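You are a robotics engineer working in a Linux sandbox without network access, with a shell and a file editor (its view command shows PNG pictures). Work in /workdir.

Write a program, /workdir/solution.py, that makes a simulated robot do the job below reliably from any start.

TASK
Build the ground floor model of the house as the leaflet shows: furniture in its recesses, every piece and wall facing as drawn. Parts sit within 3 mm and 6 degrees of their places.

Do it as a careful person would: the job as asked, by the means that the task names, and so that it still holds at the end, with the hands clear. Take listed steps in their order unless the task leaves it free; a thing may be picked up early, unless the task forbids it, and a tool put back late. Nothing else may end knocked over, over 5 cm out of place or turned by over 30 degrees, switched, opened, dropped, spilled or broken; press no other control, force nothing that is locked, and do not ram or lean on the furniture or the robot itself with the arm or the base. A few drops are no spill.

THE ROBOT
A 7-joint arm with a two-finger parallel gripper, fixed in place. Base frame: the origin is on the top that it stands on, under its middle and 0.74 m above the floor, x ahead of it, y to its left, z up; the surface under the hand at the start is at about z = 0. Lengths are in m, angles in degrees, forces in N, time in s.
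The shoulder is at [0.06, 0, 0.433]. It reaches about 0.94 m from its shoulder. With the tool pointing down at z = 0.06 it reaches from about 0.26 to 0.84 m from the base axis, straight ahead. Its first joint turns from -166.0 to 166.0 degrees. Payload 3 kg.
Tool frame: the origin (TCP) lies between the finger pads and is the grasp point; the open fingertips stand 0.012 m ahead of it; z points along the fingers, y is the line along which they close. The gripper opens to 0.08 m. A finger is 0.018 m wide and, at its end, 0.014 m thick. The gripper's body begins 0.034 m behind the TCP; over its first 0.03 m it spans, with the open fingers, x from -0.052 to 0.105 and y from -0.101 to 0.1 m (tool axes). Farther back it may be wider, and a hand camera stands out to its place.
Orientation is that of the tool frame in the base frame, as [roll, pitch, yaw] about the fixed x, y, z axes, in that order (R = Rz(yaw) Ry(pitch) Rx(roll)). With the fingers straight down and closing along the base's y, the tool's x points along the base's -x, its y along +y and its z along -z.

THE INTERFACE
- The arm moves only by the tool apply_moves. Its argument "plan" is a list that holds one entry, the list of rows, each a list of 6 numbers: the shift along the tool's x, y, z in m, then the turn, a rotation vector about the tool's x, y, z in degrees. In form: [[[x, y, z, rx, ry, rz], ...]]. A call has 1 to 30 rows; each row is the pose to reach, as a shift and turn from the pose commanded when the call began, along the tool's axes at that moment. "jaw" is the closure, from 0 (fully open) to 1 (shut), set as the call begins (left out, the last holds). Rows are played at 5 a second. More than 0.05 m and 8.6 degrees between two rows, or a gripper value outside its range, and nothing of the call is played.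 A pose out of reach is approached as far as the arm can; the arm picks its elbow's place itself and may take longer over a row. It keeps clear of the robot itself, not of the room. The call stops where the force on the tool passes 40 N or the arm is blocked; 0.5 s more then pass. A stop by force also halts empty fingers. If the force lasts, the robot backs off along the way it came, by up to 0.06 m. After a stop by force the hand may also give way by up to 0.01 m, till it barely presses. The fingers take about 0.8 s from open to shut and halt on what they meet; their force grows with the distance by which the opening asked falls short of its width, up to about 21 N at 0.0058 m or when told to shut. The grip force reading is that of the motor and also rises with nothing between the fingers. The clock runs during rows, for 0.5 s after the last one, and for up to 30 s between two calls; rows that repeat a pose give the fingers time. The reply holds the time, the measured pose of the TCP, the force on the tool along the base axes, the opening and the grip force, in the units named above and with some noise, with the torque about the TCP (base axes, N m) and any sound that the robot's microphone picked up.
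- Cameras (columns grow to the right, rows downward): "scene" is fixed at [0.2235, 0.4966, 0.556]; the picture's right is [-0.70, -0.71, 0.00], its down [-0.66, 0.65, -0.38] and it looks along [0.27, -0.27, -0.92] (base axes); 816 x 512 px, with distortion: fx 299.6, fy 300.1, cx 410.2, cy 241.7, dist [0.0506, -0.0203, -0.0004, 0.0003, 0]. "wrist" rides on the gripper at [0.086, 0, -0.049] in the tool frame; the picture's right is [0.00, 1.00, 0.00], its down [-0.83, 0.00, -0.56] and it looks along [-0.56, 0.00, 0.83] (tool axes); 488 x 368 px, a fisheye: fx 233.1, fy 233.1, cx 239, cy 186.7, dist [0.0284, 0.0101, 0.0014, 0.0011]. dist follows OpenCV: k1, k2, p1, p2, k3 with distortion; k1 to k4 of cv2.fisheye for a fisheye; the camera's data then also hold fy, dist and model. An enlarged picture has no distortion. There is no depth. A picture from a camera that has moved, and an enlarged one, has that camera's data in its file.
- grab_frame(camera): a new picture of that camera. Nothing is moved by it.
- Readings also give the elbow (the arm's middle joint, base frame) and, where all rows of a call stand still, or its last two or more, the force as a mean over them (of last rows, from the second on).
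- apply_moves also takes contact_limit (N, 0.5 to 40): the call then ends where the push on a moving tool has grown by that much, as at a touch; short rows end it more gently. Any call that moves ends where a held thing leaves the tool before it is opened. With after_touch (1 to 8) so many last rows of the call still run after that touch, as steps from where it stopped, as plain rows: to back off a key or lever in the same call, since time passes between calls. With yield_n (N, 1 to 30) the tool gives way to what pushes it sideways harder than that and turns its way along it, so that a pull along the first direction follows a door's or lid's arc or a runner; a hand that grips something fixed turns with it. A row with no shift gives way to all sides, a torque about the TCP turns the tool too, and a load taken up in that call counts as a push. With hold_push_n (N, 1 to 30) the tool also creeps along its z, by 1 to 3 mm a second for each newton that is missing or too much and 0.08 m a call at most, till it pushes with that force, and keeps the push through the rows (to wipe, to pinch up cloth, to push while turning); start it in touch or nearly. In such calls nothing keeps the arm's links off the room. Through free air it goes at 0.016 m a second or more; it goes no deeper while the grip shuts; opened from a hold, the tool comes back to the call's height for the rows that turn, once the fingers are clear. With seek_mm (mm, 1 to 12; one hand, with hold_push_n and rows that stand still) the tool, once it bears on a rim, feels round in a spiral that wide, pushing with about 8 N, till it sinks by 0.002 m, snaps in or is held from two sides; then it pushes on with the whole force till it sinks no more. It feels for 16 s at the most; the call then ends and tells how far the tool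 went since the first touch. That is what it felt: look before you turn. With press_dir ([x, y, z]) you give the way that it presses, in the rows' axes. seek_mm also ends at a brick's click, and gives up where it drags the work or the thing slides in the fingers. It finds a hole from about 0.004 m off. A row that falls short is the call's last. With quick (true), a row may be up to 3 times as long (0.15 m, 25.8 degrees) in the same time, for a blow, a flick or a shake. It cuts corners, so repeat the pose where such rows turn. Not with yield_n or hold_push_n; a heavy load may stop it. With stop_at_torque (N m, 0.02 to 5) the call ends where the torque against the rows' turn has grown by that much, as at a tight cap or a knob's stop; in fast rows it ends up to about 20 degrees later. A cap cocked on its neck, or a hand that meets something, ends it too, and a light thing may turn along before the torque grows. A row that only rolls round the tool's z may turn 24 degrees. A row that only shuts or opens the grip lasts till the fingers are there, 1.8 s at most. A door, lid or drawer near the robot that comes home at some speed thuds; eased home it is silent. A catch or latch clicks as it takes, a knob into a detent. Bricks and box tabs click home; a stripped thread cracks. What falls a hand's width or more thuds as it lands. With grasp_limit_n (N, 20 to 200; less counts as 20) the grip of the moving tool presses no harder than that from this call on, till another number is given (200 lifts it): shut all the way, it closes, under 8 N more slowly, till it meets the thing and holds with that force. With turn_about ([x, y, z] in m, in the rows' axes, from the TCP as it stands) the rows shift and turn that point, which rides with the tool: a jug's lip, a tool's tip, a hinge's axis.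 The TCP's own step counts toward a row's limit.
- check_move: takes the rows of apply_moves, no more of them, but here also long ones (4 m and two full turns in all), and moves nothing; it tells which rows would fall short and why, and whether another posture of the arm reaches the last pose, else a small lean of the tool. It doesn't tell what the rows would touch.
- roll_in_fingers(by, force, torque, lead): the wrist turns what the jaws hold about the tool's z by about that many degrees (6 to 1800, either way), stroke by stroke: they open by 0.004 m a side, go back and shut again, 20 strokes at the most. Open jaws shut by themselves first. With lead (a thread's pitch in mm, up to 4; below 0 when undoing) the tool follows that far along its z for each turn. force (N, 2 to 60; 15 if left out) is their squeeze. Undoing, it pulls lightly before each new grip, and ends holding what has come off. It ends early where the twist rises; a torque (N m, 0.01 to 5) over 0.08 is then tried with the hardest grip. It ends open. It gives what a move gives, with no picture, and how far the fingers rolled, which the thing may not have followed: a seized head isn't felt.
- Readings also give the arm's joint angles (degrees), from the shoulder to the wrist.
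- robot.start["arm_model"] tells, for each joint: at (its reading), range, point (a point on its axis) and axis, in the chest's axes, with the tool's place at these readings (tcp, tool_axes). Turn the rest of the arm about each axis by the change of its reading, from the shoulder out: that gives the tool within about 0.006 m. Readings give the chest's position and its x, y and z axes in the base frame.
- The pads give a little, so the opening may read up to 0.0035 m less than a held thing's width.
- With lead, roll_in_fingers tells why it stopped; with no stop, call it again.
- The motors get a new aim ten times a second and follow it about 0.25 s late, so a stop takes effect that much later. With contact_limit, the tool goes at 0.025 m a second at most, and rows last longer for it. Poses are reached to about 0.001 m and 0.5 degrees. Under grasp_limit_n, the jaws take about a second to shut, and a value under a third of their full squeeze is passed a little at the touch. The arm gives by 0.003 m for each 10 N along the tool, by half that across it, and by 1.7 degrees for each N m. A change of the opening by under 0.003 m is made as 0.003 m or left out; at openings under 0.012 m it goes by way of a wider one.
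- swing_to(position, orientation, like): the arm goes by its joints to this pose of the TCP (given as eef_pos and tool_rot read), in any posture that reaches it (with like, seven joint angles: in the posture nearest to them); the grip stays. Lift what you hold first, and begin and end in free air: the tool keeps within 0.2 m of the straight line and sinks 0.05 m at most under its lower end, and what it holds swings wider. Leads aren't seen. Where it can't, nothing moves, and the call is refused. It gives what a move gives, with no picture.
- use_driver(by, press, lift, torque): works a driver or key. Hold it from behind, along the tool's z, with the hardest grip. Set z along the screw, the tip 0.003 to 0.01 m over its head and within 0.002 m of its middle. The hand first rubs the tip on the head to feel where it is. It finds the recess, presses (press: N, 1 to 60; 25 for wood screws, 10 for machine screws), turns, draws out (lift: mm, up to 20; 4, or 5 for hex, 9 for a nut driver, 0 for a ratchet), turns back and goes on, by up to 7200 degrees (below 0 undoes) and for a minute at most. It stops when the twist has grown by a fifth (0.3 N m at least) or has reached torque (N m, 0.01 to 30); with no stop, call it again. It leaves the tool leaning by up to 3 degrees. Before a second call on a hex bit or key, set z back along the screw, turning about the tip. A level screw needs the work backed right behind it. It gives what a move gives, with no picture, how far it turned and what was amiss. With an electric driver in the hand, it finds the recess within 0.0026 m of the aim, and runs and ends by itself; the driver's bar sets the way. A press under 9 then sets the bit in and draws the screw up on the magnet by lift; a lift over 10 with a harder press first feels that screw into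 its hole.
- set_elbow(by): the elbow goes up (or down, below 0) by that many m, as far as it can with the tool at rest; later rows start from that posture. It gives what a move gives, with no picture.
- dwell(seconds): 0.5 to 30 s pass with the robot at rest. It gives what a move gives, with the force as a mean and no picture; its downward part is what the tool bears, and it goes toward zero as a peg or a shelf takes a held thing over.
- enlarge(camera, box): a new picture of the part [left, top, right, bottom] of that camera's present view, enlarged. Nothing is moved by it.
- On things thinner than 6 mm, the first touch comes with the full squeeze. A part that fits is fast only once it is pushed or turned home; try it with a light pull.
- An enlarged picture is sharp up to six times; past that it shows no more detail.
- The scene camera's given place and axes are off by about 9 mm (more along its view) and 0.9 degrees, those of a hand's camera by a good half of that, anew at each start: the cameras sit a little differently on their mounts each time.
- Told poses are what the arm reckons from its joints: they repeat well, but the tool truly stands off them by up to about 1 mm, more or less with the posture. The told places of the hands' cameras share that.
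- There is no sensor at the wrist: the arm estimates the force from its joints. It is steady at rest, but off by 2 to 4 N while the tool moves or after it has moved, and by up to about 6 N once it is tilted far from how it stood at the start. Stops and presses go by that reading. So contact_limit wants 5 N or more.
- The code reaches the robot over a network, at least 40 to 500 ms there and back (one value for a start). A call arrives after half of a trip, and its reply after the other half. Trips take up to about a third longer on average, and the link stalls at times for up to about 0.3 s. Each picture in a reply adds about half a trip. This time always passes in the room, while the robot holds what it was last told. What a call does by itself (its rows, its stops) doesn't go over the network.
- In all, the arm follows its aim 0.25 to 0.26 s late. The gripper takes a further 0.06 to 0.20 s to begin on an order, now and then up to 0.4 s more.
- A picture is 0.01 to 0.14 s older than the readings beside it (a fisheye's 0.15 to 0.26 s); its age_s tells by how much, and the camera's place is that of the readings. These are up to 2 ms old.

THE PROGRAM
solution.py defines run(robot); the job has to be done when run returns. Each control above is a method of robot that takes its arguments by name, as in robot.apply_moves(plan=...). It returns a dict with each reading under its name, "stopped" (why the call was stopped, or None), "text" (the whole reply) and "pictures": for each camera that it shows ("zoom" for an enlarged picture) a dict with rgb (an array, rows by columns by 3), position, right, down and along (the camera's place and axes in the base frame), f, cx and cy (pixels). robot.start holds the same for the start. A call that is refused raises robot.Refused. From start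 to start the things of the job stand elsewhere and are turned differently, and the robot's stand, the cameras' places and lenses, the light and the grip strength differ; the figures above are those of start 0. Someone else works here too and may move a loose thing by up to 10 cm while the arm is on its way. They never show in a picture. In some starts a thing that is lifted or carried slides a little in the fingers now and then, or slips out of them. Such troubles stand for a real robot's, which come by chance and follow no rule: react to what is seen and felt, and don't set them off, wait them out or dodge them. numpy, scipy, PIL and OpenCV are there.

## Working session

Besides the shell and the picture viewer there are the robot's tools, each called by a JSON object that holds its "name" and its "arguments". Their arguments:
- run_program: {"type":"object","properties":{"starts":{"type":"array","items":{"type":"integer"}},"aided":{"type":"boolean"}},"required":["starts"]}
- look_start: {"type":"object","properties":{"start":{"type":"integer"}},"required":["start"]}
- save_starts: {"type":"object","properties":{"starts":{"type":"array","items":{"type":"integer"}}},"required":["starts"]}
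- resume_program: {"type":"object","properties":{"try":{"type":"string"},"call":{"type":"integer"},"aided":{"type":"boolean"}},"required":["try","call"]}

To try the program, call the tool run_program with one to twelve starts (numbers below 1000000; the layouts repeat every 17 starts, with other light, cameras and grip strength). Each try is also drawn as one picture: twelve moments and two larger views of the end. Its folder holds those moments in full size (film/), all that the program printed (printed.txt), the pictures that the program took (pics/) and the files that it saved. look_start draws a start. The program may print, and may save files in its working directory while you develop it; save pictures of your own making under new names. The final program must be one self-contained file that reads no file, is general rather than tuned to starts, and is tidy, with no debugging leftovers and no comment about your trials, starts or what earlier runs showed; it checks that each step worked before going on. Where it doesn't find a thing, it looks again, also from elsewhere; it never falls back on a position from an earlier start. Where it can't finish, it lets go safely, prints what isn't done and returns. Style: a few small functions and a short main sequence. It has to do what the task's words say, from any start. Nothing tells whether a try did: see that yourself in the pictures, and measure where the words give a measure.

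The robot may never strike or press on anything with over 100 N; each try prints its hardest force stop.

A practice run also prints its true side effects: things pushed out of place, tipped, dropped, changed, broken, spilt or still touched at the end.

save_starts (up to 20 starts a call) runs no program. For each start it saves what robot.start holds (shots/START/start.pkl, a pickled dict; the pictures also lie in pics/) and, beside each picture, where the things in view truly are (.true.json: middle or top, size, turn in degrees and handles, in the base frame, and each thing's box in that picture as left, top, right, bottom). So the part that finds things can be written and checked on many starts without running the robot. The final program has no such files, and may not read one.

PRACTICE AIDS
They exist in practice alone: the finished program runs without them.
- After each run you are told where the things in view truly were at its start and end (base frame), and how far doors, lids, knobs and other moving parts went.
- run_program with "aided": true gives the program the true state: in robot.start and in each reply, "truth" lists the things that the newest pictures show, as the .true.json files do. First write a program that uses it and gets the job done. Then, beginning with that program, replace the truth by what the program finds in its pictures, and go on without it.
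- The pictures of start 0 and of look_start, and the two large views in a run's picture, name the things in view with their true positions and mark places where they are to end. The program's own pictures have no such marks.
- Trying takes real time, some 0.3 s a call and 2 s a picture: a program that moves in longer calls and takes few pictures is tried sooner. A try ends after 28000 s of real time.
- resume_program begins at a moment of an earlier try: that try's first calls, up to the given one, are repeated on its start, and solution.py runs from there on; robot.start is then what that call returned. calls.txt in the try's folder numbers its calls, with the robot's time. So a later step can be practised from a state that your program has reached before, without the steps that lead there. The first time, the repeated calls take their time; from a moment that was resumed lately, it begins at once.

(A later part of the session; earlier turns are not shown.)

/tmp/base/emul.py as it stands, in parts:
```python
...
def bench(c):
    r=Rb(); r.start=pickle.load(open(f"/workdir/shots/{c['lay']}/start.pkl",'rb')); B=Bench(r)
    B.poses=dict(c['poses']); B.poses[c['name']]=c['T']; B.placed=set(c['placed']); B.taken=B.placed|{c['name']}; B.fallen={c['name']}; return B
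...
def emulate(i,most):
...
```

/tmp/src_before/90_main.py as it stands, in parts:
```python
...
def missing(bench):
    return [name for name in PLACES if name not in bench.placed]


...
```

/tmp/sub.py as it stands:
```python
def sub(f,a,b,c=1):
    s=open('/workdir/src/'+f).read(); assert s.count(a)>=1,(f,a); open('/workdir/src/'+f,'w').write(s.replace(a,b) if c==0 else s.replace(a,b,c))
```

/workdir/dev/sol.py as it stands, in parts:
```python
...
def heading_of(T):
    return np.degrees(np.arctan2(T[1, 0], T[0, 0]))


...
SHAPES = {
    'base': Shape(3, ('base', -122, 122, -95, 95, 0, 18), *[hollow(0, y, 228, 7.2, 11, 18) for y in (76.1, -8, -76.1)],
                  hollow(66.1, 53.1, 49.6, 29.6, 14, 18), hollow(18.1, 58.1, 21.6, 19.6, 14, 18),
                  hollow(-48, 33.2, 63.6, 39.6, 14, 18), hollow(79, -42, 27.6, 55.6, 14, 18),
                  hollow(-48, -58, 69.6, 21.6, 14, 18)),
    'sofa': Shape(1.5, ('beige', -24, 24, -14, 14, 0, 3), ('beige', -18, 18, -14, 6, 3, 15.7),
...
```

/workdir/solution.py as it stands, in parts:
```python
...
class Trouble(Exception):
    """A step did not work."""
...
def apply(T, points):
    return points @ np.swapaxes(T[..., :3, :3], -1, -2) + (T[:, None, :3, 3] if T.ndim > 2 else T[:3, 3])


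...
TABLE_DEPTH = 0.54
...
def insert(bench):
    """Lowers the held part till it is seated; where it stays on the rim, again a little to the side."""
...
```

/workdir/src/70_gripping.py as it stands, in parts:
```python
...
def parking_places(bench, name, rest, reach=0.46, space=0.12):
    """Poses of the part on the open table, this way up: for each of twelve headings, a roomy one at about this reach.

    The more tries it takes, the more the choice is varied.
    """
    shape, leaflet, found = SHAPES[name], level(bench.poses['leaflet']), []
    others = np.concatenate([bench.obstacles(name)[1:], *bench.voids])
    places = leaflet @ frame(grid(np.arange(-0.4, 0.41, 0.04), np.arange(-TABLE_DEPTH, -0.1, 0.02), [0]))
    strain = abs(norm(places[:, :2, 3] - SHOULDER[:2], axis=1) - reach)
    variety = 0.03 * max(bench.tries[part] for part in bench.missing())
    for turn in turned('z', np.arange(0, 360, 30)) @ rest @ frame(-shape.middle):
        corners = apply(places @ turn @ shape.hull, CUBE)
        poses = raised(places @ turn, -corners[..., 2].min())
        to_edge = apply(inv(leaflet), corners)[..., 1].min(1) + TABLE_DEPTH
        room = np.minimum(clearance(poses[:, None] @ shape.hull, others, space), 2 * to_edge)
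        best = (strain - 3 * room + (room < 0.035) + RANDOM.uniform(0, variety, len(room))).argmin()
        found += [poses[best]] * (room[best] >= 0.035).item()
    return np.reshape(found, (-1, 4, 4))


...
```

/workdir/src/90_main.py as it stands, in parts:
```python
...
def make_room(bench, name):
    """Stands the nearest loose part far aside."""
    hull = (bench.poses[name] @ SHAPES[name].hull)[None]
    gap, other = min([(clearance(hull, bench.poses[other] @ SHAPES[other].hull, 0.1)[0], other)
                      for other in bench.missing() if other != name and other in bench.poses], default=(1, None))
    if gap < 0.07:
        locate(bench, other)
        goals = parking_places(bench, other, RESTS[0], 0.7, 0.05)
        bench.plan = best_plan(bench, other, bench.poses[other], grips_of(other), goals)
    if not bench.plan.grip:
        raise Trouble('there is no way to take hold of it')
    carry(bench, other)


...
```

```bash
cd /workdir && for d in runs/039_*; do echo "== $d"; grep -A300 INJECT $d/log.txt | grep "INJECT\|FORCED\|plan\|!!\|recognise\|thud\|review\|^real" | grep -v "!! install\|!! put the arm was" | cut -c1-150 | head -42; done
```

```text
== runs/039_start1
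  INJECT lounge wall 14 17 [564.  44. 142.]
  recognise lounge wall [28, 29] 0.60 0.51 [584.5  65.8  49.8] yaw -134.1 tilt 0.2
  plan lounge wall final c4.7 tilt 0 0 w6.0 o13.0 a359 [30.  0. 56.] in [-0.  0. 50.] up [ 0.  0. 50.] 1s
  recognise lounge wall [33, 34] 0.49 0.44 [548.3  47.7  42.2] yaw -130.6 tilt 0.6
    fit best review rack v [35, 36] q 0.76 [ 0.   0.9  0.2 -0.   0.  -0. ]
  recognise lounge wall [35, 36] 0.46 0.39 [549.4  47.7  42.6] yaw -130.4 tilt 0.8
  review: missing ['spine wall', 'front door wall']
  recognise spine wall [37, 38] 0.45 0.33 [735.3 279.7  40.7] yaw -158.4 tilt 0.1
  plan spine wall final c4.9 tilt 0 0 w6.0 o13.0 a280 [30.  0. 56.] in [-0.  0. 50.] up [ 0.  0. 50.] 13s
  INJECT spine wall 18 20 [482.  89. 146.]
  recognise spine wall [42, 43] 0.58 0.43 [501.1 111.1  50.1] yaw -132.4 tilt 0.2
  recognise spine wall [42, 43] 0.58 0.43 [501.1 111.1  50.1] yaw -132.4 tilt 0.2
  FORCED spine wall goal up [-0.  1.  0.] tilt 45 45 w55 a72 [86.  9. 42.] to [394. 321.   8.]
    fit best review rack v [47, 48] q 0.75 [ 0.1  0.1 -0.1  0.   0.  -0. ]
  recognise lounge wall [47, 48] 0.40 0.33 [549.1  47.7  43.1] yaw -130.5 tilt 0.6
  review: missing ['spine wall', 'front door wall']
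  recognise spine wall [49, 50] 0.53 0.39 [394.8 321.3   3.3] yaw -163.9 tilt 89.6
  plan spine wall PARK c40.9 tilt 52 38 w55.0 o62.0 a32 [86. 12. 42.] in [-11.  38.  31.] up [ 0.  0. 50.] 4s
  recognise spine wall [54, 55] 0.53 0.37 [506.3 379.7  31.9] yaw 106.3 tilt 0.1
  plan spine wall final c7.5 tilt 8 7 w6.0 o13.0 a244 [30.  0. 54.] in [ 2. -6. 50.] up [ 0.  0. 50.] 1s
  recognise spine wall [59, 60] 0.47 0.39 [484.3 101.9  41.8] yaw -130.6 tilt 0.3
  recognise front door wall [61, 62] 0.42 0.30 [717.1 326.1  39.8] yaw -158.3 tilt 0.2
  plan front door wall final c5.1 tilt 0 0 w6.0 o13.0 a280 [30.  0. 56.] in [-0. -0. 50.] up [ 0.  0. 50.] 21s
  INJECT front door wall 17 26 [513. 178. 172.]
    #288 apply_moves {'jaw': 0.6812499999999999} F [-1.4, 0.8, 0.7] w25.5 [-105.    44.7  104.8    0.    -0.2   -7.9] heard: thud 
  recognise front door wall [66, 67] 0.39 0.30 [535.6 197.9  50. ] yaw -138.7 tilt 0.2
  recognise front door wall [66, 67, 68] 0.38 0.29 [535.6 197.8  50. ] yaw -138.7 tilt 0.3
  plan front door wall final c7.3 tilt 0 0 w6.0 o13.0 a260 [36.  0. 56.] in [-0.  0. 50.] up [ 0.  0. 50.] 1s
  recognise front door wall [72, 73] 0.41 0.33 [432.9 146.8  42. ] yaw -130.5 tilt 0.7
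    fit best review rack v [74, 75] q 0.72 [-0.4 -0.3  0.  -0.   0.1  0.1]
  recognise front door wall [74, 75] 0.42 0.30 [433.  147.2  41.7] yaw -130.5 tilt 0.3
  recognise lounge wall [74, 75] 0.42 0.37 [549.5  47.6  42.5] yaw -130.5 tilt 0.8
  recognise spine wall [74, 75] 0.32 0.28 [484.9 102.1  41.9] yaw -130.7 tilt 0.5
  review: missing []
real 742 cpu 153 mem 533
== runs/039_start15
  INJECT lounge wall 22 51 [398. 591. 173.]
    #109 apply_moves {'jaw': 0.67875} F [-1.5, -1.0, 0.4] w25.8 [-143.7 -284.1  107.5    8.2    0.6   64.6] heard: thud 
  recognise lounge wall [29, 30] 0.66 0.55 [402.3 621.2  16.7] yaw -113.8 tilt 82.8
  FORCED lounge wall goal up [-0.    0.5  -0.87] tilt 38 30 w27 a28 [100.  13.  46.] to [ 36. 465.  34.]
    fit best review rack v [34, 35] q 0.79 [ 0.1 -0.2 -0.2 -0.2 -0.  -0. ]
  review: missing ['lounge wall', 'spine wall', 'front door wall']
  recognise lounge wall [36, 37] 0.61 0.51 [ 17.1 454.2   3. ] yaw 119.7 tilt 90.2
  plan lounge wall PARK c49.8 tilt 23 68 w27.0 o34.0 a28 [100.  13.  48.] in [17. 10. 46.] up [ 0.  0. 50.] 13s
  recognise lounge wall [41, 42] 0.64 0.54 [ 37.8 463.3  31.6] yaw 60.0 tilt 0.1
  plan lounge wall final c5.1 tilt 0 0 w6.0 o13.0 a359 [-24.   0.  54.] in [-0.  0. 50.] up [ 0.  0. 50.] 1s
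  recognise lounge wall [49, 50] 0.55 0.49 [292.3 325.4  42.7] yaw -176.0 tilt 1.5
  recognise spine wall [51, 52] 0.45 0.33 [314.3 731.6  39.6] yaw -61.3 tilt 8.9
  plan spine wall final c5.6 tilt 9 0 w6.0 o13.0 a280 [30.  0. 56.] in [-7. -4. 49.] up [ 0.  0. 50.] 13s
  INJECT spine wall 31 38 [273. 458. 170.]
    #253 apply_moves {'jaw': 0.67875} F [-2.0, 0.6, 1.5] w25.8 [-18.9 -57.1 104.6  -0.1  -0.   15. ] heard: thud 
  recognise spine wall [56, 57] 0.59 0.43 [302.7 467.2  49.8] yaw -161.1 tilt 0.0
  FORCED spine wall goal up [ 0. -1.  0.] tilt 68 22 w55 a92 [86. -9. 30.] to [ 56. 625.   8.]
    fit best review rack v [61, 62] q 0.71 [ 0.4  0.2 -0.1  0.3  0.  -0.1]
  recognise lounge wall [61, 62] 0.49 0.40 [292.2 325.3  42.1] yaw -176.0 tilt 1.2
  review: missing ['spine wall', 'front door wall']
  recognise spine wall [63, 64] 0.61 0.45 [ 56.9 624.9   3.2] yaw -60.3 tilt 90.3
  plan spine wall PARK c38.5 tilt 23 68 w55.0 o62.0 a44 [ 86. -12.  38.] in [17. 10. 46.] up [ 0.  0. 50.] 14s
  recognise spine wall [68, 69] 0.60 0.42 [ 55.8 504.4  31.6] yaw -150.4 tilt 0.1
  plan spine wall final c4.8 tilt 0 0 w6.0 o13.0 a359 [-24.   0.  56.] in [ 0.  0. 50.] up [ 0.  0. 50.] 1s
  recognise spine wall [73, 74] 0.54 0.40 [287.5 408.7  42.1] yaw -175.9 tilt 0.3
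  recognise front door wall [75, 76] 0.45 0.31 [274.3 709.1  39.5] yaw -61.3 tilt 0.0
  plan front door wall final c4.7 tilt 0 0 w6.0 o13.0 a280 [30.  0. 56.] in [-0.  0. 50.] up [ 0.  0. 50.] 20s
  INJECT front door wall 31 38 [259. 506. 170.]
  recognise front door wall [80, 81] 0.58 0.40 [281.9 546.   12.4] yaw -163.9 tilt 90.0
  FORCED front door wall goal up [ 0.    0.5  -0.87] tilt 9 68 w53 a108 [86.  1. 26.] to [ 56. 465.  34.]
    fit best review rack v [85, 86] q 0.73 [ 0.   0.3 -0.2  0.1 -0.1 -0.1]
  recognise lounge wall [85, 86] 0.53 0.45 [292.4 324.7  42.4] yaw -176.0 tilt 1.4
  recognise spine wall [85, 86] 0.48 0.35 [287.4 408.6  42.2] yaw -175.9 tilt 0.0
  review: missing ['front door wall']
  recognise front door wall [87, 88] 0.58 0.41 [ 61.2 461.3   2.6] yaw -120.5 tilt 90.1
  plan front door wall PARK c41.9 tilt 53 38 w60.0 o67.0 a20 [ 6. 13. 48.] in [-34.  20.  30.] up [ 0.  0. 50.] 12s
  recognise front door wall [92, 93] 0.47 0.35 [ 57.3 504.2  31.4] yaw 29.9 tilt 0.1
  plan front door wall final c5.2 tilt 0 0 w6.0 o13.0 a272 [30.  0. 54.] in [ 0.  0. 50.] up [ 0.  0. 50.] 1s
  recognise front door wall [97, 98] 0.48 0.35 [281.1 475.9  42.7] yaw -176.0 tilt 0.3
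    fit best review rack v [99, 100] q 0.71 [-0.4 -0.6 -0.3  0.  -0.  -0. ]
  recognise front door wall [99, 100] 0.39 0.27 [281.3 476.4  41.6] yaw -176.0 tilt 0.3
  recognise lounge wall [99, 100] 0.52 0.44 [292.2 324.4  42.1] yaw -176.0 tilt 1.4
== runs/039_start3
  INJECT lounge wall 26 53 [682. 212. 172.]
  recognise lounge wall [27, 28] 0.54 0.45 [630.6 222.5  19.3] yaw -45.1 tilt 88.7
  plan lounge wall PARK c19.3 tilt 8 0 w63.0 o70.0 a72 [-12.  11.  32.] in [ 6. -4. 50.] up [ 6.  8. 49.] 5s
    fit best review rack v [32, 33] q 0.76 [ 0.2 -0.  -0.1  0.  -0.1 -0. ]
  review: missing ['lounge wall', 'spine wall', 'front door wall']
  recognise lounge wall [34, 35] 0.60 0.51 [427.9 331.8   2.9] yaw 167.8 tilt 90.1
  plan lounge wall PARK c47.8 tilt 53 38 w27.0 o34.0 a20 [100.  13.  50.] in [ 8. 39. 30.] up [ 0.  0. 50.] 3s
  recognise lounge wall [39, 40] 0.52 0.43 [402.1 302.5  31.6] yaw -72.0 tilt 0.1
  plan lounge wall final c7.1 tilt 8 7 w6.0 o13.0 a359 [-30.   0.  52.] in [ 2. -6. 50.] up [ 0.  0. 50.] 1s
  recognise lounge wall [44, 45] 0.55 0.46 [466.3 133.9  42.7] yaw 48.5 tilt 0.2
  recognise spine wall [46, 47] 0.39 0.29 [788.8 288.1  39.8] yaw -126.1 tilt 0.1
  recognise spine wall [46, 47, 48] 0.37 0.29 [789.1 288.1  39.6] yaw -126.0 tilt 0.3
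  plan spine wall final c11.1 tilt 15 15 w6.0 o13.0 a244 [36.  0. 56.] in [ -8. -10.  48.] up [ 0.  0. 50.] 14s
  INJECT spine wall 35 62 [661. 180. 238.]
    #221 apply_moves {'jaw': 0.6775} F [0.2, -1.0, 0.5] w25.8 [157.6 -10.7 163.9 -11.3 -10.9 -78.7] heard: thud 
  recognise spine wall [52, 53] 0.51 0.37 [642.  190.2  31.8] yaw -30.9 tilt 0.2
  plan spine wall final c4.6 tilt 0 0 w6.0 o13.0 a359 [-30.   0.  56.] in [-0. -0. 50.] up [ 0.  0. 50.] 1s
  recognise spine wall [57, 58] 0.53 0.43 [529.3  78.3  42.6] yaw 48.4 tilt 0.3
    fit best review rack v [59, 60] q 0.69 [-0.3  0.4  0.2  0.  -0.1 -0.1]
  recognise lounge wall [59, 60] 0.44 0.37 [466.1 134.4  42.3] yaw 48.5 tilt 0.3
  recognise spine wall [59, 60] 0.30 0.27 [528.7  77.8  45.7] yaw 48.4 tilt 1.5
  review: missing ['spine wall', 'front door wall']
  recognise spine wall [61, 62] 0.48 0.33 [529.4  78.1  42.3] yaw 48.4 tilt 0.1
  recognise spine wall [61, 62] 0.48 0.34 [529.4  78.1  42.3] yaw 48.4 tilt 0.1
  recognise front door wall [63, 64] 0.39 0.28 [748.9 318.   39.2] yaw -125.9 tilt 0.1
  recognise front door wall [63, 64, 65] 0.40 0.28 [749.  317.8  39.2] yaw -125.9 tilt 0.3
  plan front door wall final c10.3 tilt 15 15 w6.0 o13.0 a272 [30.  0. 56.] in [ 7. 11. 48.] up [ 0.  0. 50.] 22s
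  INJECT front door wall 22 44 [703. 220. 167.]
  recognise front door wall [69, 70] 0.50 0.36 [732.5 195.5  19.9] yaw 173.5 tilt 90.3
  FORCED front door wall goal up [-0.   -0.5  -0.87] tilt 30 30 w53 a116 [86. -6. 26.] to [386. 316.  34.]
    fit best review rack v [74, 75] q 0.73 [ 0.2 -0.3  0.1 -0.  -0.  -0.1]
  recognise lounge wall [74, 75] 0.51 0.42 [466.4 134.3  42.5] yaw 48.6 tilt 0.1
  recognise spine wall [74, 75] 0.46 0.35 [530.   78.3  43. ] yaw 48.4 tilt 0.3
  review: missing ['front door wall']
  recognise front door wall [76, 77] 0.54 0.37 [387.  310.6   3. ] yaw -164.4 tilt 89.7
  plan front door wall PARK c37.3 tilt 22 68 w53.0 o60.0 a44 [ 86. -12.  44.] in [  5. -18.  46.] up [ 0.  0. 50.] 3s
  recognise front door wall [81, 82] 0.39 0.27 [373.2 273.   31.4] yaw 167.4 tilt 0.1
  recognise front door wall [81, 82, 83] 0.37 0.26 [373.1 272.9  31.4] yaw 167.4 tilt 0.1
  plan front door wall final c5.1 tilt 0 0 w6.0 o13.0 a263 [-24.   0.  56.] in [ 0.  0. 50.] up [ 0.  0. 50.] 1s
  recognise front door wall [87, 88] 0.44 0.31 [580.3  33.2  42.5] yaw 48.5 tilt 0.3
    fit best review rack v [89, 90] q 0.71 [-0.4 -0.2  0.2 -0.1 -0.1  0.3]
  recognise front door wall [89, 90] 0.36 0.24 [580.3  33.4  42.6] yaw 48.6 tilt 0.2
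== runs/039_start8
  INJECT lounge wall 12 22 [294. 317. 170.]
    #116 apply_moves {'jaw': 0.67875} F [-0.1, -1.0, -0.6] w25.5 [-123.2 -140.5  103.3    0.1    0.2   38.3] heard: thud 
  recognise lounge wall [32, 33] 0.64 0.54 [279.9 347.2  21. ] yaw -25.9 tilt 91.0
  plan lounge wall PARK c18.8 tilt 1 0 w63.0 o70.0 a72 [ 30. -12.  32.] in [-0.  1. 50.] up [ 0.  0. 50.] 6s
    fit best review rack v [37, 38] q 0.79 [-0.2 -0.   0.2 -0.1  0.   0. ]
  review: missing ['lounge wall', 'spine wall', 'front door wall']
  recognise lounge wall [39, 40] 0.62 0.53 [585.6   1.3   3.3] yaw -28.6 tilt 89.8
  plan lounge wall PARK c49.4 tilt 45 45 w27.0 o34.0 a24 [100. -13.  50.] in [17. 31. 35.] up [ 0.  0. 50.] 5s
  recognise lounge wall [44, 45] 0.59 0.50 [505.1  -0.8  31.4] yaw 61.1 tilt 0.1
  plan lounge wall final c7.3 tilt 8 7 w6.0 o13.0 a352 [-24.   0.  56.] in [ 3.  6. 50.] up [ 0.  0. 50.] 1s
  recognise lounge wall [49, 50] 0.47 0.41 [427.8 234.1  42.9] yaw -82.8 tilt 0.5
  recognise spine wall [51, 52] 0.49 0.36 [ 79.8 306.3  39.6] yaw -1.1 tilt 0.0
  plan spine wall final c8.7 tilt 0 0 w6.0 o13.0 a184 [30.  0. 64.] in [ 0. -0. 50.] up [ 0.  0. 50.] 13s
  INJECT spine wall 12 16 [304. 235. 146.]
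  recognise spine wall [56, 57] 0.58 0.44 [291.3 261.7  49.8] yaw -65.4 tilt 0.4
  plan spine wall final c6.0 tilt 0 0 w6.0 o13.0 a280 [30.  0. 56.] in [ 0.  0. 50.] up [ 0.  0. 50.] 1s
  recognise spine wall [61, 62] 0.56 0.44 [344.8 222.3  42.6] yaw -82.7 tilt 0.2
    fit best review rack v [63, 64] q 0.75 [-0.4 -0.2 -0.  -0.1  0.  -0. ]
  recognise lounge wall [63, 64] 0.46 0.37 [427.3 234.   42.6] yaw -82.8 tilt 0.1
  recognise spine wall [63, 64] 0.52 0.38 [344.7 222.6  42.8] yaw -82.7 tilt 0.2
  review: missing ['front door wall']
  recognise front door wall [65, 66] 0.46 0.31 [ 78.7 256.4  39.5] yaw -1.2 tilt 0.3
  plan front door wall final c16.6 tilt 8 8 w6.0 o13.0 a131 [36.  0. 68.] in [ 7. -0. 50.] up [ 0.  0. 50.] 61s
  INJECT front door wall 16 36 [129. 335. 140.]
  recognise front door wall [70, 71] 0.52 0.37 [123.3 386.4  16.5] yaw -33.4 tilt 97.6
  FORCED front door wall goal up [-0.   -0.5  -0.87] tilt 5 53 w53 a88 [ 86. -10.  20.] to [465.  -2.  34.]
    fit best review rack v [75, 76] q 0.77 [-0.2  0.1 -0.  -0.   0.  -0. ]
  recognise lounge wall [75, 76] 0.38 0.34 [427.6 234.   42.5] yaw -82.8 tilt 0.2
  recognise spine wall [75, 76] 0.38 0.33 [344.6 222.5  43.4] yaw -82.6 tilt 0.4
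  review: missing ['front door wall']
  recognise front door wall [77, 78] 0.52 0.37 [460.1   5.7   3. ] yaw -148.5 tilt 89.5
  plan front door wall PARK c37.2 tilt 52 38 w60.0 o67.0 a32 [  6. -12.  48.] in [ 21. -34.  31.] up [ 0.  0. 50.] 13s
  recognise front door wall [82, 83] 0.40 0.25 [824.1  28.   31.8] yaw -88.7 tilt 0.1
  plan front door wall final c9.6 tilt 0 0 w6.0 o13.0 a288 [12.  0. 44.] in [-0. -0. 50.] up [ 0.  0. 50.] 2s
  recognise front door wall [87, 88] 0.45 0.34 [277.1 213.6  42.3] yaw -82.6 tilt 0.0
    fit best review rack v [89, 90] q 0.75 [-0.   0.4  0.1  0.   0.  -0.1]
  recognise front door wall [89, 90] 0.43 0.33 [276.9 213.7  42.5] yaw -82.6 tilt 0.1
  recognise lounge wall [89, 90] 0.47 0.38 [427.7 233.9  42.8] yaw -82.8 tilt 0.1
  recognise spine wall [89, 90] 0.52 0.38 [344.9 222.5  42.8] yaw -82.7 tilt 0.3
  review: missing []
real 873 cpu 229 mem 545
```

```bash
cd /workdir && export OMP_NUM_THREADS=1 OPENBLAS_NUM_THREADS=1; python3 - <<'E'
import sys; sys.path.insert(0,'/tmp')
from sub import sub
sub('70_gripping.py','''        to_edge = apply(inv(leaflet), corners)[..., 1].min(1) + TABLE_DEPTH
''','''        x, y, _ = apply(inv(leaflet), corners).T
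        to_edge = (y + TABLE_DEPTH - 0.1 * np.maximum(abs(x) - 0.2, 0)).min(0)
''')
sub('70_gripping.py','''    The more tries it takes, the more the choice is varied.
''','''    The table's edge may run askew to the leaflet. The more tries it takes, the more the choice is varied.
''')
sub('70_gripping.py','''    variety = 0.03 * max(bench.tries[part] for part in bench.missing())
''','''    variety = 0.04 * np.clip(max(bench.tries[part] for part in bench.missing()) - 3, 0, 10)
''')
sub('90_main.py','''    if not bench.plan.grip:
        raise Trouble('there is no way to take hold of it')
''','''    if not bench.plan.grip:
        bench.tries[name] += 2
        raise Trouble('there is no way to take hold of it')
''')
E
./build; awk 'length>120' solution.py; python3 -m pyflakes solution.py 2>&1 | head; (timeout 400 python3 dev/emul.py 0 2 ids 9 338,339,323,5,137,80,309,37 > /tmp/e0.txt 2>&1 &); timeout 400 python3 dev/emul.py 1 2 ids 9 338,339,323,5,137,80,309,37; sleep 20; cat /tmp/e0.txt; diff dev/final_v3.py solution.py | grep -c '^[<>]'; cp solution.py dev/final_v4.py
```

```text
python3.13: No module named pyflakes
339 FAIL L15 kitchen  s0.0 z17 gable:up 0/0 w6|patio:up 0/0 w6|flat 4/8 w35|x|x 116s
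309 ok   L15 kitchen  s0.3 z57 up 50/30 w6|F 0/0 w6 18s
323 ok   L16 lounge w s1.0 z42 flat 39/31 w6|flat 30/30 w27|up 52/38 w27|F 15/15 w6 32s
137 ok   L6 patio do s0.0 z21 gable:up 15/15 w6|flat 1/0 w56|up 22/68 w32|F 0/0 w6 51s
338 ok   L3 gable wa s0.0 z14 flat 6/30 w43|flat 0/0 w56|up 52/38 w43|F 0/0 w6 35s
80 ok   L3 kitchen  s0.1 z16 flat 4/15 w35|up 22/68 w35|F 0/0 w6 31s
37 ok   L1 kitchen  s0.2 z18 flat 8/0 w35|up 52/38 w35|F 0/0 w6 16s
5 ok   L0 lounge w s0.6 z12 flat 18/0 w63|up 52/38 w27|F 22/23 w6 29s
131
```

```bash
cd /workdir && export OMP_NUM_THREADS=1 OPENBLAS_NUM_THREADS=1; cat > /tmp/why7.py <<'E'
import sys; sys.path.insert(0,'/workdir/dev')
import emul; from emul import *
sol.RANDOM=np.random.default_rng(int(sys.argv[1]))
c0=sol.carry
def cc(B,n):
    c0(B,n); print('   ',n,(apply(B.poses[n],SHAPES[n].middle)*1e3).round(),round(heading_of(B.poses[n])),B.tries['kitchen wall'])
sol.carry=cc
emulate(339,31)
E
python3 /tmp/why7.py 1 > /tmp/w1.txt & python3 /tmp/why7.py 2; wait; cat /tmp/w1.txt
```

```text
    gable wall [ 56. 585.  28.] 0 0
    patio door wall [ 36. 465.  28.] -30 1
    kitchen wall [ 36. 345.   3.] 150 2
    kitchen wall [ 36. 305.   3.] 150 9
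    kitchen wall [ 36. 305.   3.] 150 10
    kitchen wall [ 16. 385.  28.] -30 11
    kitchen wall [264. 441.  46.] -86 12
339 ok   L15 kitchen  s0.0 z17 gable:up 0/0 w6|patio:up 0/0 w6|flat 4/8 w35|x|x|flat 0/0 w35|flat 0/0 w35|up 52/38 w35|F 0/0 w6 137s
    gable wall [ 56. 585.  28.] 0 0
    patio door wall [ 36. 465.  28.] -30 1
    kitchen wall [ 36. 345.   3.] 150 2
    kitchen wall [ 16. 305.   3.] 180 6
    kitchen wall [ 56. 305.  28.] 30 7
    kitchen wall [ -4. 345.  28.] 90 8
    kitchen wall [264. 441.  46.] -86 9
339 ok   L15 kitchen  s0.0 z17 gable:up 0/0 w6|patio:up 0/0 w6|flat 4/8 w35|x|flat 0/0 w35|up 52/38 w35|up 15/15 w6|F 0/0 w6 118s
```

{"name": "run_program", "arguments": {"starts": [102,104,105,100,101,107,108,109,111,112,114,115]}}

```text
start 102: the program ran to its end; ended at 1421 s after 483 calls; force stops 0; side effects: none; picture: runs/040_start102/film.png
truly, at the start (base frame, m): model base middle [0.433, 0.259, 0.009], turned 93.0 degrees; front door wall middle [0.104, 0.322, 0.04], turned -2.0 degrees; spine wall middle [0.106, 0.372, 0.04], turned -2.0 degrees; lounge wall middle [0.107, 0.422, 0.04], turned -2.0 degrees; kitchen wall middle [0.681, 0.309, 0.036], turned -2.0 degrees; patio door wall middle [0.683, 0.359, 0.036], turned -2.0 degrees; gable wall middle [0.685, 0.409, 0.036], turned -2.0 degrees; model table middle [0.042, 0.244, 0.023], turned -2.0 degrees; model kitchen middle [0.204, 0.122, 0.017], turned -44.0 degrees; model cabinet middle [0.658, 0.14, 0.029], turned -65.0 degrees; model sofa middle [0.779, 0.154, 0.02], turned -10.0 degrees; model staircase middle [0.78, 0.224, 0.034], turned -6.0 degrees; leaflet middle [0.418, 0.578, 0.133], turned 2.0 degrees; parts board middle [0.68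, 0.304, 0.009], turned -2.0 degrees
truly, at the end (base frame, m): model base middle [0.433, 0.259, 0.009], turned 93.0 degrees; front door wall middle [0.509, 0.262, 0.043], turned 93.0 degrees; spine wall middle [0.441, 0.259, 0.043], turned 93.0 degrees; lounge wall middle [0.357, 0.255, 0.043], turned 93.0 degrees; kitchen wall middle [0.474, 0.28, 0.046], turned -177.0 degrees; patio door wall middle [0.438, 0.159, 0.046], turned -177.0 degrees; gable wall middle [0.429, 0.358, 0.046], turned -177.0 degrees; model table middle [0.403, 0.209, 0.029], turned -87.0 degrees; model kitchen middle [0.493, 0.213, 0.031], turned -87.0 degrees; model cabinet middle [0.374, 0.274, 0.043], turned 92.0 degrees; model sofa middle [0.377, 0.322, 0.031], turned 93.0 degrees; model staircase middle [0.471, 0.34, 0.04], turned 92.0 degrees; parts board middle [0.68, 0.304, 0.009], turned -3.0 degrees; leaflet middle [0.418, 0.578, 0.133], turned 2.0 degrees
The ground floor is built.

start 104: the program ran to its end; ended at 1268 s after 436 calls; force stops 0; side effects: none; picture: runs/040_start104/film.png
truly, at the start (base frame, m): model base middle [0.378, 0.322, 0.009], turned -6.0 degrees; front door wall middle [0.021, 0.342, 0.04], turned 0.0 degrees; spine wall middle [0.021, 0.392, 0.04], turned 0.0 degrees; lounge wall middle [0.021, 0.442, 0.04], turned 0.0 degrees; kitchen wall middle [0.655, 0.3, 0.036], turned 0.0 degrees; patio door wall middle [0.655, 0.35, 0.036], turned 0.0 degrees; gable wall middle [0.655, 0.4, 0.036], turned 0.0 degrees; model table middle [-0.038, 0.262, 0.023], turned 0.0 degrees; model kitchen middle [0.192, 0.081, 0.017], turned 177.0 degrees; model cabinet middle [0.744, 0.176, 0.037], turned 104.0 degrees;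 model sofa middle [0.575, 0.164, 0.023], turned -65.0 degrees; model staircase middle [0.668, 0.14, 0.026], turned -81.0 degrees; parts board middle [0.655, 0.295, 0.009], turned 0.0 degrees; leaflet middle [0.394, 0.576, 0.133], turned 3.0 degrees
truly, at the end (base frame, m): model base middle [0.378, 0.322, 0.009], turned -6.0 degrees; front door wall middle [0.371, 0.246, 0.043], turned -6.0 degrees; spine wall middle [0.378, 0.314, 0.043], turned -6.0 degrees; lounge wall middle [0.387, 0.398, 0.043], turned -6.0 degrees; kitchen wall middle [0.394, 0.278, 0.046], turned 84.0 degrees; patio door wall middle [0.279, 0.333, 0.046], turned 84.0 degrees; gable wall middle [0.478, 0.312, 0.046], turned 84.0 degrees; model table middle [0.334, 0.36, 0.029], turned 174.0 degrees; model kitchen middle [0.324, 0.269, 0.031], turned 174.0 degrees; model cabinet middle [0.402, 0.378, 0.043], turned -6.0 degrees; model sofa middle [0.45, 0.368, 0.031], turned -6.0 degrees; model staircase middle [0.453, 0.273, 0.04], turned -6.0 degrees; leaflet middle [0.394, 0.576, 0.133], turned 3.0 degrees; parts board middle [0.655, 0.295, 0.009], turned 0.0 degrees
The ground floor is built.

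start 105: the program ran to its end; ended at 1746 s after 657 calls; force stops 0; side effects: none; picture: runs/040_start105/film.png
truly, at the start (base frame, m): model base middle [0.524, 0.083, 0.009], turned 49.0 degrees; front door wall middle [0.749, 0.317, 0.04], turned -126.0 degrees; spine wall middle [0.789, 0.287, 0.04], turned -126.0 degrees; lounge wall middle [0.83, 0.258, 0.04], turned -126.0 degrees; kitchen wall middle [0.31, -0.12, 0.036], turned -135.0 degrees; patio door wall middle [0.346, -0.156, 0.036], turned -135.0 degrees; gable wall middle [0.381, -0.191, 0.036], turned -135.0 degrees; model table middle [0.719, 0.412, 0.023], turned -126.0 degrees; model kitchen middle [0.608, 0.278, 0.025], turned 133.0 degrees; model cabinet middle [0.288, 0.084, 0.029], turned -148.0 degrees; model sofa middle [0.208, 0.107, 0.017], turned -174.0 degrees; model staircase middle [0.269, -0.033, 0.034], turned -50.0 degrees; leaflet middle [0.741, -0.062, 0.133], turned -132.0 degrees; parts board middle [0.307, -0.116, 0.009], turned -135.0 degrees
truly, at the end (base frame, m): model base middle [0.524, 0.083, 0.009], turned 49.0 degrees; front door wall middle [0.581, 0.033, 0.043], turned 49.0 degrees; spine wall middle [0.53, 0.078, 0.043], turned 49.0 degrees; lounge wall middle [0.467, 0.134, 0.043], turned 49.0 degrees; kitchen wall middle [0.569, 0.07, 0.046], turned 139.0 degrees; patio door wall middle [0.458, 0.008, 0.046], turned 139.0 degrees; gable wall middle [0.59, 0.159, 0.046], turned 138.0 degrees; model table middle [0.468, 0.069, 0.029], turned 48.0 degrees; model kitchen middle [0.536, 0.009, 0.031], turned -131.0 degrees; model cabinet middle [0.492, 0.135, 0.043], turned 48.0 degrees; model sofa middle [0.528, 0.167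, 0.031], turned 49.0 degrees; model staircase middle [0.608, 0.114, 0.04], turned 48.0 degrees; leaflet middle [0.741, -0.062, 0.133], turned -132.0 degrees; parts board middle [0.745, 0.32, 0.009], turned -126.0 degrees; parts board middle [0.307, -0.117, 0.009], turned -135.0 degrees
sofa: it does not go in
The ground floor is built.

start 100: the program ran to its end; ended at 1350 s after 469 calls; force stops 0; side effects: none; picture: runs/040_start100/film.png
truly, at the start (base frame, m): model base middle [0.287, 0.401, 0.009], turned -176.0 degrees; front door wall middle [0.274, 0.71, 0.04], turned -61.0 degrees; spine wall middle [0.318, 0.734, 0.04], turned -61.0 degrees; lounge wall middle [0.362, 0.758, 0.04], turned -61.0 degrees; kitchen wall middle [0.3, 0.145, 0.036], turned -90.0 degrees; patio door wall middle [0.35, 0.145, 0.036], turned -90.0 degrees; gable wall middle [0.4, 0.145, 0.036], turned -90.0 degrees; model table middle [0.175, 0.724, 0.023], turned -61.0 degrees; model kitchen middle [0.264, 0.588, 0.025], turned -174.0 degrees; model cabinet middle [0.259, 0.292, 0.02], turned -3.0 degrees; model sofa middle [0.21, 0.169, 0.025], turned -138.0 degrees; model staircase middle [0.267, 0.015, 0.032], turned 162.0 degrees
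truly, at the end (base frame, m): model base middle [0.287, 0.401, 0.009], turned -176.0 degrees; front door wall middle [0.281, 0.477, 0.043], turned -176.0 degrees; spine wall middle [0.286, 0.409, 0.043], turned -176.0 degrees; lounge wall middle [0.292, 0.325, 0.043], turned -176.0 degrees; kitchen wall middle [0.264, 0.441, 0.046], turned -86.0 degrees; patio door wall middle [0.386, 0.408, 0.046], turned -86.0 degrees; gable wall middle [0.187, 0.394, 0.046], turned -86.0 degrees; model table middle [0.337, 0.371, 0.029], turned 4.0 degrees; model kitchen middle [0.331, 0.462, 0.031], turned 4.0 degrees; model cabinet middle [0.273, 0.342, 0.043], turned -176.0 degrees; model sofa middle [0.225, 0.344, 0.031], turned -176.0 degrees; model staircase middle [0.205, 0.437, 0.04], turned -176.0 degrees; leaflet middle [0.572, 0.465, 0.133], turned -90.0 degrees; parts board middle [0.27, 0.708, 0.009], turned -61.0 degrees; parts board middle [0.295, 0.145, 0.009], turned -90.0 degrees
The ground floor is built.

start 101: the program ran to its end; ended at 1611 s after 528 calls; force stops 0; side effects: none; picture: runs/040_start101/film.png
truly, at the start (base frame, m): model base middle [0.479, 0.293, 0.009], turned 89.0 degrees; front door wall middle [0.204, 0.301, 0.04], turned -12.0 degrees; spine wall middle [0.215, 0.35, 0.04], turned -12.0 degrees; lounge wall middle [0.225, 0.399, 0.04], turned -12.0 degrees; kitchen wall middle [0.784, 0.317, 0.036], turned 4.0 degrees; patio door wall middle [0.781, 0.367, 0.036], turned 4.0 degrees; gable wall middle [0.777, 0.417, 0.036], turned 4.0 degrees; model table middle [0.128, 0.236, 0.023], turned -12.0 degrees; model kitchen middle [0.285, 0.232, 0.025], turned -70.0 degrees; model cabinet middle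 [0.766, 0.142, 0.009], turned -76.0 degrees; model sofa middle [0.817, 0.193, 0.025], turned -177.0 degrees; model staircase middle [0.644, 0.108, 0.026], turned 49.0 degrees; leaflet middle [0.517, 0.566, 0.133], turned 1.0 degrees; parts board middle [0.203, 0.296, 0.009], turned -12.0 degrees
truly, at the end (base frame, m): model base middle [0.479, 0.293, 0.009], turned 89.0 degrees; front door wall middle [0.555, 0.291, 0.043], turned 89.0 degrees; spine wall middle [0.487, 0.293, 0.043], turned 88.0 degrees; lounge wall middle [0.403, 0.295, 0.043], turned 89.0 degrees; kitchen wall middle [0.521, 0.312, 0.046], turned 179.0 degrees; patio door wall middle [0.476, 0.193, 0.046], turned 179.0 degrees; gable wall middle [0.482, 0.393, 0.046], turned 179.0 degrees; model table middle [0.445, 0.246, 0.029], turned -91.0 degrees; model kitchen middle [0.536, 0.244, 0.031], turned -91.0 degrees; model cabinet middle [0.422, 0.312, 0.043], turned 89.0 degrees; model sofa middle [0.427, 0.36, 0.031], turned 89.0 degrees; model staircase middle [0.523, 0.371, 0.04], turned 89.0 degrees; leaflet middle [0.517, 0.566, 0.133], turned 1.0 degrees; parts board middle [0.784, 0.312, 0.009], turned 4.0 degrees; parts board middle [0.203, 0.296, 0.009], turned -12.0 degrees
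cabinet: it has moved
The ground floor is built.

start 107: the program ran to its end; ended at 1444 s after 486 calls; force stops 0; side effects: none; picture: runs/040_start107/film.png
truly, at the start (base frame, m): model base middle [0.265, 0.413, 0.009], turned -86.0 degrees; front door wall middle [0.299, 0.715, 0.04], turned -81.0 degrees; spine wall middle [0.348, 0.722, 0.04], turned -81.0 degrees; lounge wall middle [0.398, 0.73, 0.04], turned -81.0 degrees; kitchen wall middle [0.306, 0.141, 0.036], turned -91.0 degrees; patio door wall middle [0.356, 0.14, 0.036], turned -91.0 degrees; gable wall middle [0.406, 0.138, 0.036], turned -91.0 degrees; model table middle [0.211, 0.762, 0.023], turned -81.0 degrees; model kitchen middle [0.232, 0.606, 0.025], turned -92.0 degrees; model cabinet middle [0.258, 0.192, 0.037], turned 179.0 degrees; model sofa middle [0.163, 0.169, 0.022], turned 179.0 degrees; model staircase middle [0.194, 0.05, 0.034], turned -35.0 degrees; leaflet middle [0.568, 0.407, 0.133], turned -90.0 degrees; parts board middle [0.301, 0.141, 0.009], turned -91.0 degrees
truly, at the end (base frame, m): model base middle [0.265, 0.413, 0.009], turned -86.0 degrees; front door wall middle [0.189, 0.407, 0.043], turned -86.0 degrees; spine wall middle [0.257, 0.412, 0.043], turned -86.0 degrees; lounge wall middle [0.341, 0.418, 0.043], turned -86.0 degrees; kitchen wall middle [0.225, 0.39, 0.046], turned 4.0 degrees; patio door wall middle [0.258, 0.512, 0.046], turned 4.0 degrees; gable wall middle [0.272, 0.313, 0.046], turned 4.0 degrees; model table middle [0.294, 0.463, 0.029], turned 94.0 degrees; model kitchen middle [0.204, 0.457, 0.031], turned 94.0 degrees; model cabinet middle [0.324, 0.399, 0.043], turned -86.0 degrees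; model sofa middle [0.322, 0.351, 0.031], turned -86.0 degrees; model staircase middle [0.229, 0.331, 0.04], turned -86.0 degrees; leaflet middle [0.568, 0.407, 0.133], turned -90.0 degrees; parts board middle [0.294, 0.714, 0.009], turned -81.0 degrees; parts board middle [0.301, 0.141, 0.009], turned -91.0 degrees
The ground floor is built.

start 108: the program ran to its end; ended at 1394 s after 461 calls; force stops 0; side effects: none; picture: runs/040_start108/film.png
truly, at the start (base frame, m): model base middle [0.497, 0.292, 0.009], turned 78.0 degrees; front door wall middle [0.12, 0.305, 0.04], turned 1.0 degrees; spine wall middle [0.119, 0.355, 0.04], turned 1.0 degrees; lounge wall middle [0.119, 0.405, 0.04], turned 1.0 degrees; kitchen wall middle [0.767, 0.297, 0.036], turned 1.0 degrees; patio door wall middle [0.766, 0.347, 0.036], turned 1.0 degrees; gable wall middle [0.766, 0.397, 0.036], turned 1.0 degrees; model table middle [0.278, 0.258, 0.015], turned 91.0 degrees; model kitchen middle [0.302, 0.08, 0.017], turned -33.0 degrees; model cabinet middle [0.722, 0.094, 0.029], turned -39.0 degrees; model sofa middle [0.767, 0.252, 0.025], turned -93.0 degrees; model staircase middle [0.884, 0.197, 0.034], turned 104.0 degrees
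truly, at the end (base frame, m): model base middle [0.497, 0.292, 0.009], turned 78.0 degrees; front door wall middle [0.572, 0.276, 0.043], turned 78.0 degrees; spine wall middle [0.505, 0.29, 0.043], turned 78.0 degrees; lounge wall middle [0.423, 0.307, 0.043], turned 78.0 degrees; kitchen wall middle [0.542, 0.302, 0.046], turned 168.0 degrees; patio door wall middle [0.476, 0.194, 0.046], turned 168.0 degrees; gable wall middle [0.518, 0.39, 0.046], turned 168.0 degrees; model table middle [0.455, 0.251, 0.029], turned 78.0 degrees; model kitchen middle [0.544, 0.233, 0.031], turned -102.0 degrees; model cabinet middle [0.444, 0.321, 0.043], turned 78.0 degrees; model sofa middle [0.46, 0.367, 0.031], turned 78.0 degrees; model staircase middle [0.555, 0.361, 0.04], turned 78.0 degrees; leaflet middle [0.462, 0.576, 0.133], turned 2.0 degrees; parts board middle [0.767, 0.292, 0.009], turned 1.0 degrees; parts board middle [0.12, 0.3, 0.009], turned 1.0 degrees
The ground floor is built.

start 109: the program ran to its end; ended at 1917 s after 660 calls; force stops 0; side effects: none; picture: runs/040_start109/film.png
truly, at the start (base frame, m): model base middle [0.37, 0.288, 0.009], turned -89.0 degrees; front door wall middle [0.037, 0.311, 0.04], turned 0.0 degrees; spine wall middle [0.037, 0.361, 0.04], turned 0.0 degrees; lounge wall middle [0.037, 0.411, 0.04], turned 0.0 degrees; kitchen wall middle [0.662, 0.314, 0.036], turned -2.0 degrees; patio door wall middle [0.663, 0.364, 0.036], turned -2.0 degrees; gable wall middle [0.665, 0.414, 0.036], turned -2.0 degrees; model table middle [0.189, 0.089, 0.015], turned 85.0 degrees; model kitchen middle [0.098, 0.231, 0.025], turned 0.0 degrees; model cabinet middle [0.591, 0.105, 0.029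], turned 7.0 degrees; model sofa middle [0.663, 0.155, 0.02], turned -139.0 degrees; model staircase middle [0.782, 0.148, 0.013], turned -131.0 degrees; parts board middle [0.661, 0.309, 0.009], turned -2.0 degrees
truly, at the end (base frame, m): model base middle [0.37, 0.288, 0.009], turned -89.0 degrees; front door wall middle [0.295, 0.286, 0.043], turned -89.0 degrees; spine wall middle [0.363, 0.287, 0.043], turned -89.0 degrees; lounge wall middle [0.447, 0.289, 0.043], turned -89.0 degrees; kitchen wall middle [0.329, 0.266, 0.046], turned 1.0 degrees; patio door wall middle [0.369, 0.387, 0.046], turned 1.0 degrees; gable wall middle [0.373, 0.188, 0.046], turned 1.0 degrees; model table middle [0.403, 0.336, 0.029], turned -89.0 degrees; model kitchen middle [0.312, 0.334, 0.031], turned 91.0 degrees; model cabinet middle [0.428, 0.271, 0.043], turned -89.0 degrees; model sofa middle [0.425, 0.222, 0.031], turned -89.0 degrees; model staircase middle [0.33, 0.208, 0.04], turned -89.0 degrees; leaflet middle [0.398, 0.561, 0.133], turned -2.0 degrees; parts board middle [0.661, 0.309, 0.009], turned -2.0 degrees
cabinet: it does not go in
staircase: it could not be picked up
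The ground floor is built.

start 111: the program ran to its end; ended at 1321 s after 424 calls; force stops 0; side effects: none; picture: runs/040_start111/film.png
truly, at the start (base frame, m): model base middle [0.424, 0.24, 0.009], turned 3.0 degrees; front door wall middle [0.124, 0.318, 0.04], turned 3.0 degrees; spine wall middle [0.121, 0.368, 0.04], turned 3.0 degrees; lounge wall middle [0.118, 0.418, 0.04], turned 3.0 degrees; kitchen wall middle [0.705, 0.3, 0.036], turned 0.0 degrees; patio door wall middle [0.705, 0.35, 0.036], turned 0.0 degrees; gable wall middle [0.705, 0.4, 0.036], turned 0.0 degrees; model table middle [0.222, 0.255, 0.023], turned 27.0 degrees; model kitchen middle [0.249, 0.09, 0.017], turned -28.0 degrees; model cabinet middle [0.707, 0.141, 0.029], turned -164.0 degrees; model sofa middle [0.588, 0.086, 0.017], turned 133.0 degrees; model staircase middle [0.818, 0.247, 0.034], turned 69.0 degrees; parts board middle [0.705, 0.295, 0.009], turned 0.0 degrees
truly, at the end (base frame, m): model base middle [0.424, 0.24, 0.009], turned 3.0 degrees; front door wall middle [0.429, 0.164, 0.043], turned 3.0 degrees; spine wall middle [0.425, 0.232, 0.043], turned 3.0 degrees; lounge wall middle [0.421, 0.316, 0.043], turned 3.0 degrees; kitchen wall middle [0.447, 0.199, 0.046], turned 93.0 degrees; patio door wall middle [0.325, 0.235, 0.046], turned 93.0 degrees; gable wall middle [0.525, 0.245, 0.046], turned 93.0 degrees; model table middle [0.375, 0.271, 0.029], turned -177.0 degrees; model kitchen middle [0.38, 0.18, 0.031], turned -177.0 degrees; model cabinet middle [0.439, 0.299, 0.043], turned 3.0 degrees; model sofa middle [0.487, 0.296, 0.031], turned 3.0 degrees; model staircase middle [0.505, 0.202, 0.04],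 turned 3.0 degrees; parts board middle [0.705, 0.295, 0.009], turned 0.0 degrees; parts board middle [0.124, 0.313, 0.009], turned 3.0 degrees
The ground floor is built.

start 112: the program ran to its end; ended at 1196 s after 426 calls; force stops 0; side effects: none; picture: runs/040_start112/film.png
truly, at the start (base frame, m): model base middle [0.467, 0.317, 0.009], turned -179.0 degrees; front door wall middle [0.127, 0.294, 0.04], turned 0.0 degrees; spine wall middle [0.127, 0.344, 0.04], turned 0.0 degrees; lounge wall middle [0.127, 0.394, 0.04], turned 0.0 degrees; kitchen wall middle [0.755, 0.3, 0.036], turned 0.0 degrees; patio door wall middle [0.755, 0.35, 0.036], turned 0.0 degrees; gable wall middle [0.755, 0.4, 0.036], turned 0.0 degrees; model table middle [0.232, 0.244, 0.023], turned 144.0 degrees; model kitchen middle [0.317, 0.12, 0.017], turned 77.0 degrees; model cabinet middle [0.728, 0.252, 0.037], turned -143.0 degrees; model sofa middle [0.719, 0.126, 0.017], turned 85.0 degrees; model staircase middle [0.784, 0.152, 0.031], turned 158.0 degrees; leaflet middle [0.502, 0.56, 0.133], turned 6.0 degrees; parts board middle [0.127, 0.289, 0.009], turned 0.0 degrees; parts board middle [0.755, 0.295, 0.009], turned 0.0 degrees
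truly, at the end (base frame, m): model base middle [0.467, 0.317, 0.009], turned -179.0 degrees; front door wall middle [0.465, 0.393, 0.043], turned -179.0 degrees; spine wall middle [0.466, 0.325, 0.043], turned -179.0 degrees; lounge wall middle [0.468, 0.241, 0.043], turned -179.0 degrees; kitchen wall middle [0.446, 0.359, 0.046], turned -89.0 degrees; patio door wall middle [0.567, 0.319, 0.046], turned -89.0 degrees; gable wall middle [0.367, 0.315, 0.046], turned -89.0 degrees; model table middle [0.515, 0.285, 0.029], turned -179.0 degrees; model kitchen middle [0.513, 0.376, 0.031], turned 1.0 degrees; model cabinet middle [0.45, 0.259, 0.043], turned -179.0 degrees; model sofa middle [0.402, 0.264, 0.031], turned -179.0 degrees; model staircase middle [0.387, 0.358, 0.04], turned -179.0 degrees; leaflet middle [0.502, 0.56, 0.133], turned 6.0 degrees; parts board middle [0.755, 0.295, 0.009], turned 0.0 degrees
The ground floor is built.

start 114: the program ran to its end; ended at 1869 s after 662 calls; force stops 0; side effects: none; picture: runs/040_start114/film.png
truly, at the start (base frame, m): model base middle [0.459, 0.304, 0.009], turned -2.0 degrees; front door wall middle [0.128, 0.299, 0.04], turned 11.0 degrees; spine wall middle [0.119, 0.348, 0.04], turned 11.0 degrees; lounge wall middle [0.11, 0.397, 0.04], turned 11.0 degrees; kitchen wall middle [0.732, 0.303, 0.036], turned 1.0 degrees; patio door wall middle [0.732, 0.353, 0.036], turned 1.0 degrees; gable wall middle [0.731, 0.403, 0.036], turned 1.0 degrees; model table middle [0.258, 0.167, 0.02], turned 60.0 degrees; model kitchen middle [0.202, 0.231, 0.025], turned 11.0 degrees; model cabinet middle [0.696, 0.137, 0.009], turned 97.0 degrees; model sofa middle [0.631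, 0.097, 0.017], turned 63.0 degrees; model staircase middle [0.85, 0.139, 0.026], turned 57.0 degrees; parts board middle [0.129, 0.294, 0.009], turned 11.0 degrees; leaflet middle [0.483, 0.566, 0.133], turned 1.0 degrees
truly, at the end (base frame, m): model base middle [0.459, 0.304, 0.009], turned -2.0 degrees; front door wall middle [0.455, 0.229, 0.043], turned -2.0 degrees; spine wall middle [0.458, 0.297, 0.043], turned -2.0 degrees; lounge wall middle [0.461, 0.381, 0.043], turned -2.0 degrees; kitchen wall middle [0.477, 0.262, 0.046], turned 88.0 degrees; patio door wall middle [0.358, 0.308, 0.046], turned 88.0 degrees; gable wall middle [0.559, 0.302, 0.046], turned 88.0 degrees; model table middle [0.412, 0.339, 0.029], turned -2.0 degrees; model kitchen middle [0.409, 0.248, 0.031], turned 178.0 degrees; model cabinet middle [0.479, 0.362, 0.043], turned -2.0 degrees; model sofa middle [0.526, 0.355, 0.031], turned -2.0 degrees; model staircase middle [0.536, 0.26, 0.04], turned -2.0 degrees; leaflet middle [0.483, 0.566, 0.133], turned 1.0 degrees; parts board middle [0.732, 0.298, 0.009], turned 1.0 degrees
sofa: the arm was stopped on its way
sofa: it has slipped out of the fingers
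cabinet: the hand is empty
cabinet: it has slipped out of the fingers
front door wall: the arm was stopped on its way
front door wall: it has slipped out of the fingers
front door wall: the arm was stopped on its way
front door wall: it has slipped out of the fingers
The ground floor is built.

start 115: the program ran to its end; ended at 1364 s after 465 calls; force stops 0; side effects: none; picture: runs/040_start115/film.png
truly, at the start (base frame, m): model base middle [0.452, 0.279, 0.009], turned -4.0 degrees; front door wall middle [0.167, 0.296, 0.04], turned -10.0 degrees; spine wall middle [0.176, 0.345, 0.04], turned -10.0 degrees; lounge wall middle [0.184, 0.394, 0.04], turned -10.0 degrees; kitchen wall middle [0.749, 0.283, 0.036], turned -2.0 degrees; patio door wall middle [0.751, 0.333, 0.036], turned -2.0 degrees; gable wall middle [0.752, 0.383, 0.036], turned -2.0 degrees; model table middle [0.094, 0.228, 0.023], turned -10.0 degrees; model kitchen middle [0.242, 0.158, 0.025], turned 79.0 degrees; model cabinet middle [0.644, 0.249, 0.037], turned 59.0 degrees; model sofa middle [0.829, 0.208, 0.025], turned -17.0 degrees; model staircase middle [0.65, 0.12, 0.013], turned 135.0 degrees; parts board middle [0.166, 0.291, 0.009], turned -10.0 degrees; leaflet middle [0.482, 0.579, 0.133], turned 0.0 degrees
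truly, at the end (base frame, m): model base middle [0.452, 0.279, 0.009], turned -4.0 degrees; front door wall middle [0.446, 0.203, 0.043], turned -4.0 degrees; spine wall middle [0.451, 0.271, 0.043], turned -4.0 degrees; lounge wall middle [0.457, 0.354, 0.043], turned -4.0 degrees; kitchen wall middle [0.468, 0.235, 0.046], turned 86.0 degrees; patio door wall middle [0.352, 0.286, 0.046], turned 86.0 degrees; gable wall middle [0.552, 0.271, 0.046], turned 86.0 degrees; model table middle [0.406, 0.315, 0.029], turned -5.0 degrees; model kitchen middle [0.4, 0.225, 0.031], turned 176.0 degrees; model cabinet middle [0.474, 0.336, 0.043], turned -4.0 degrees; model sofa middle [0.521, 0.327, 0.031], turned -4.0 degrees; model staircase middle [0.527, 0.231, 0.04], turned -4.0 degrees; parts board middle [0.749, 0.278, 0.009], turned -2.0 degrees; leaflet middle [0.482, 0.579, 0.133], turned 0.0 degrees; parts board middle [0.166, 0.291, 0.009], turned -10.0 degrees
The ground floor is built.
```

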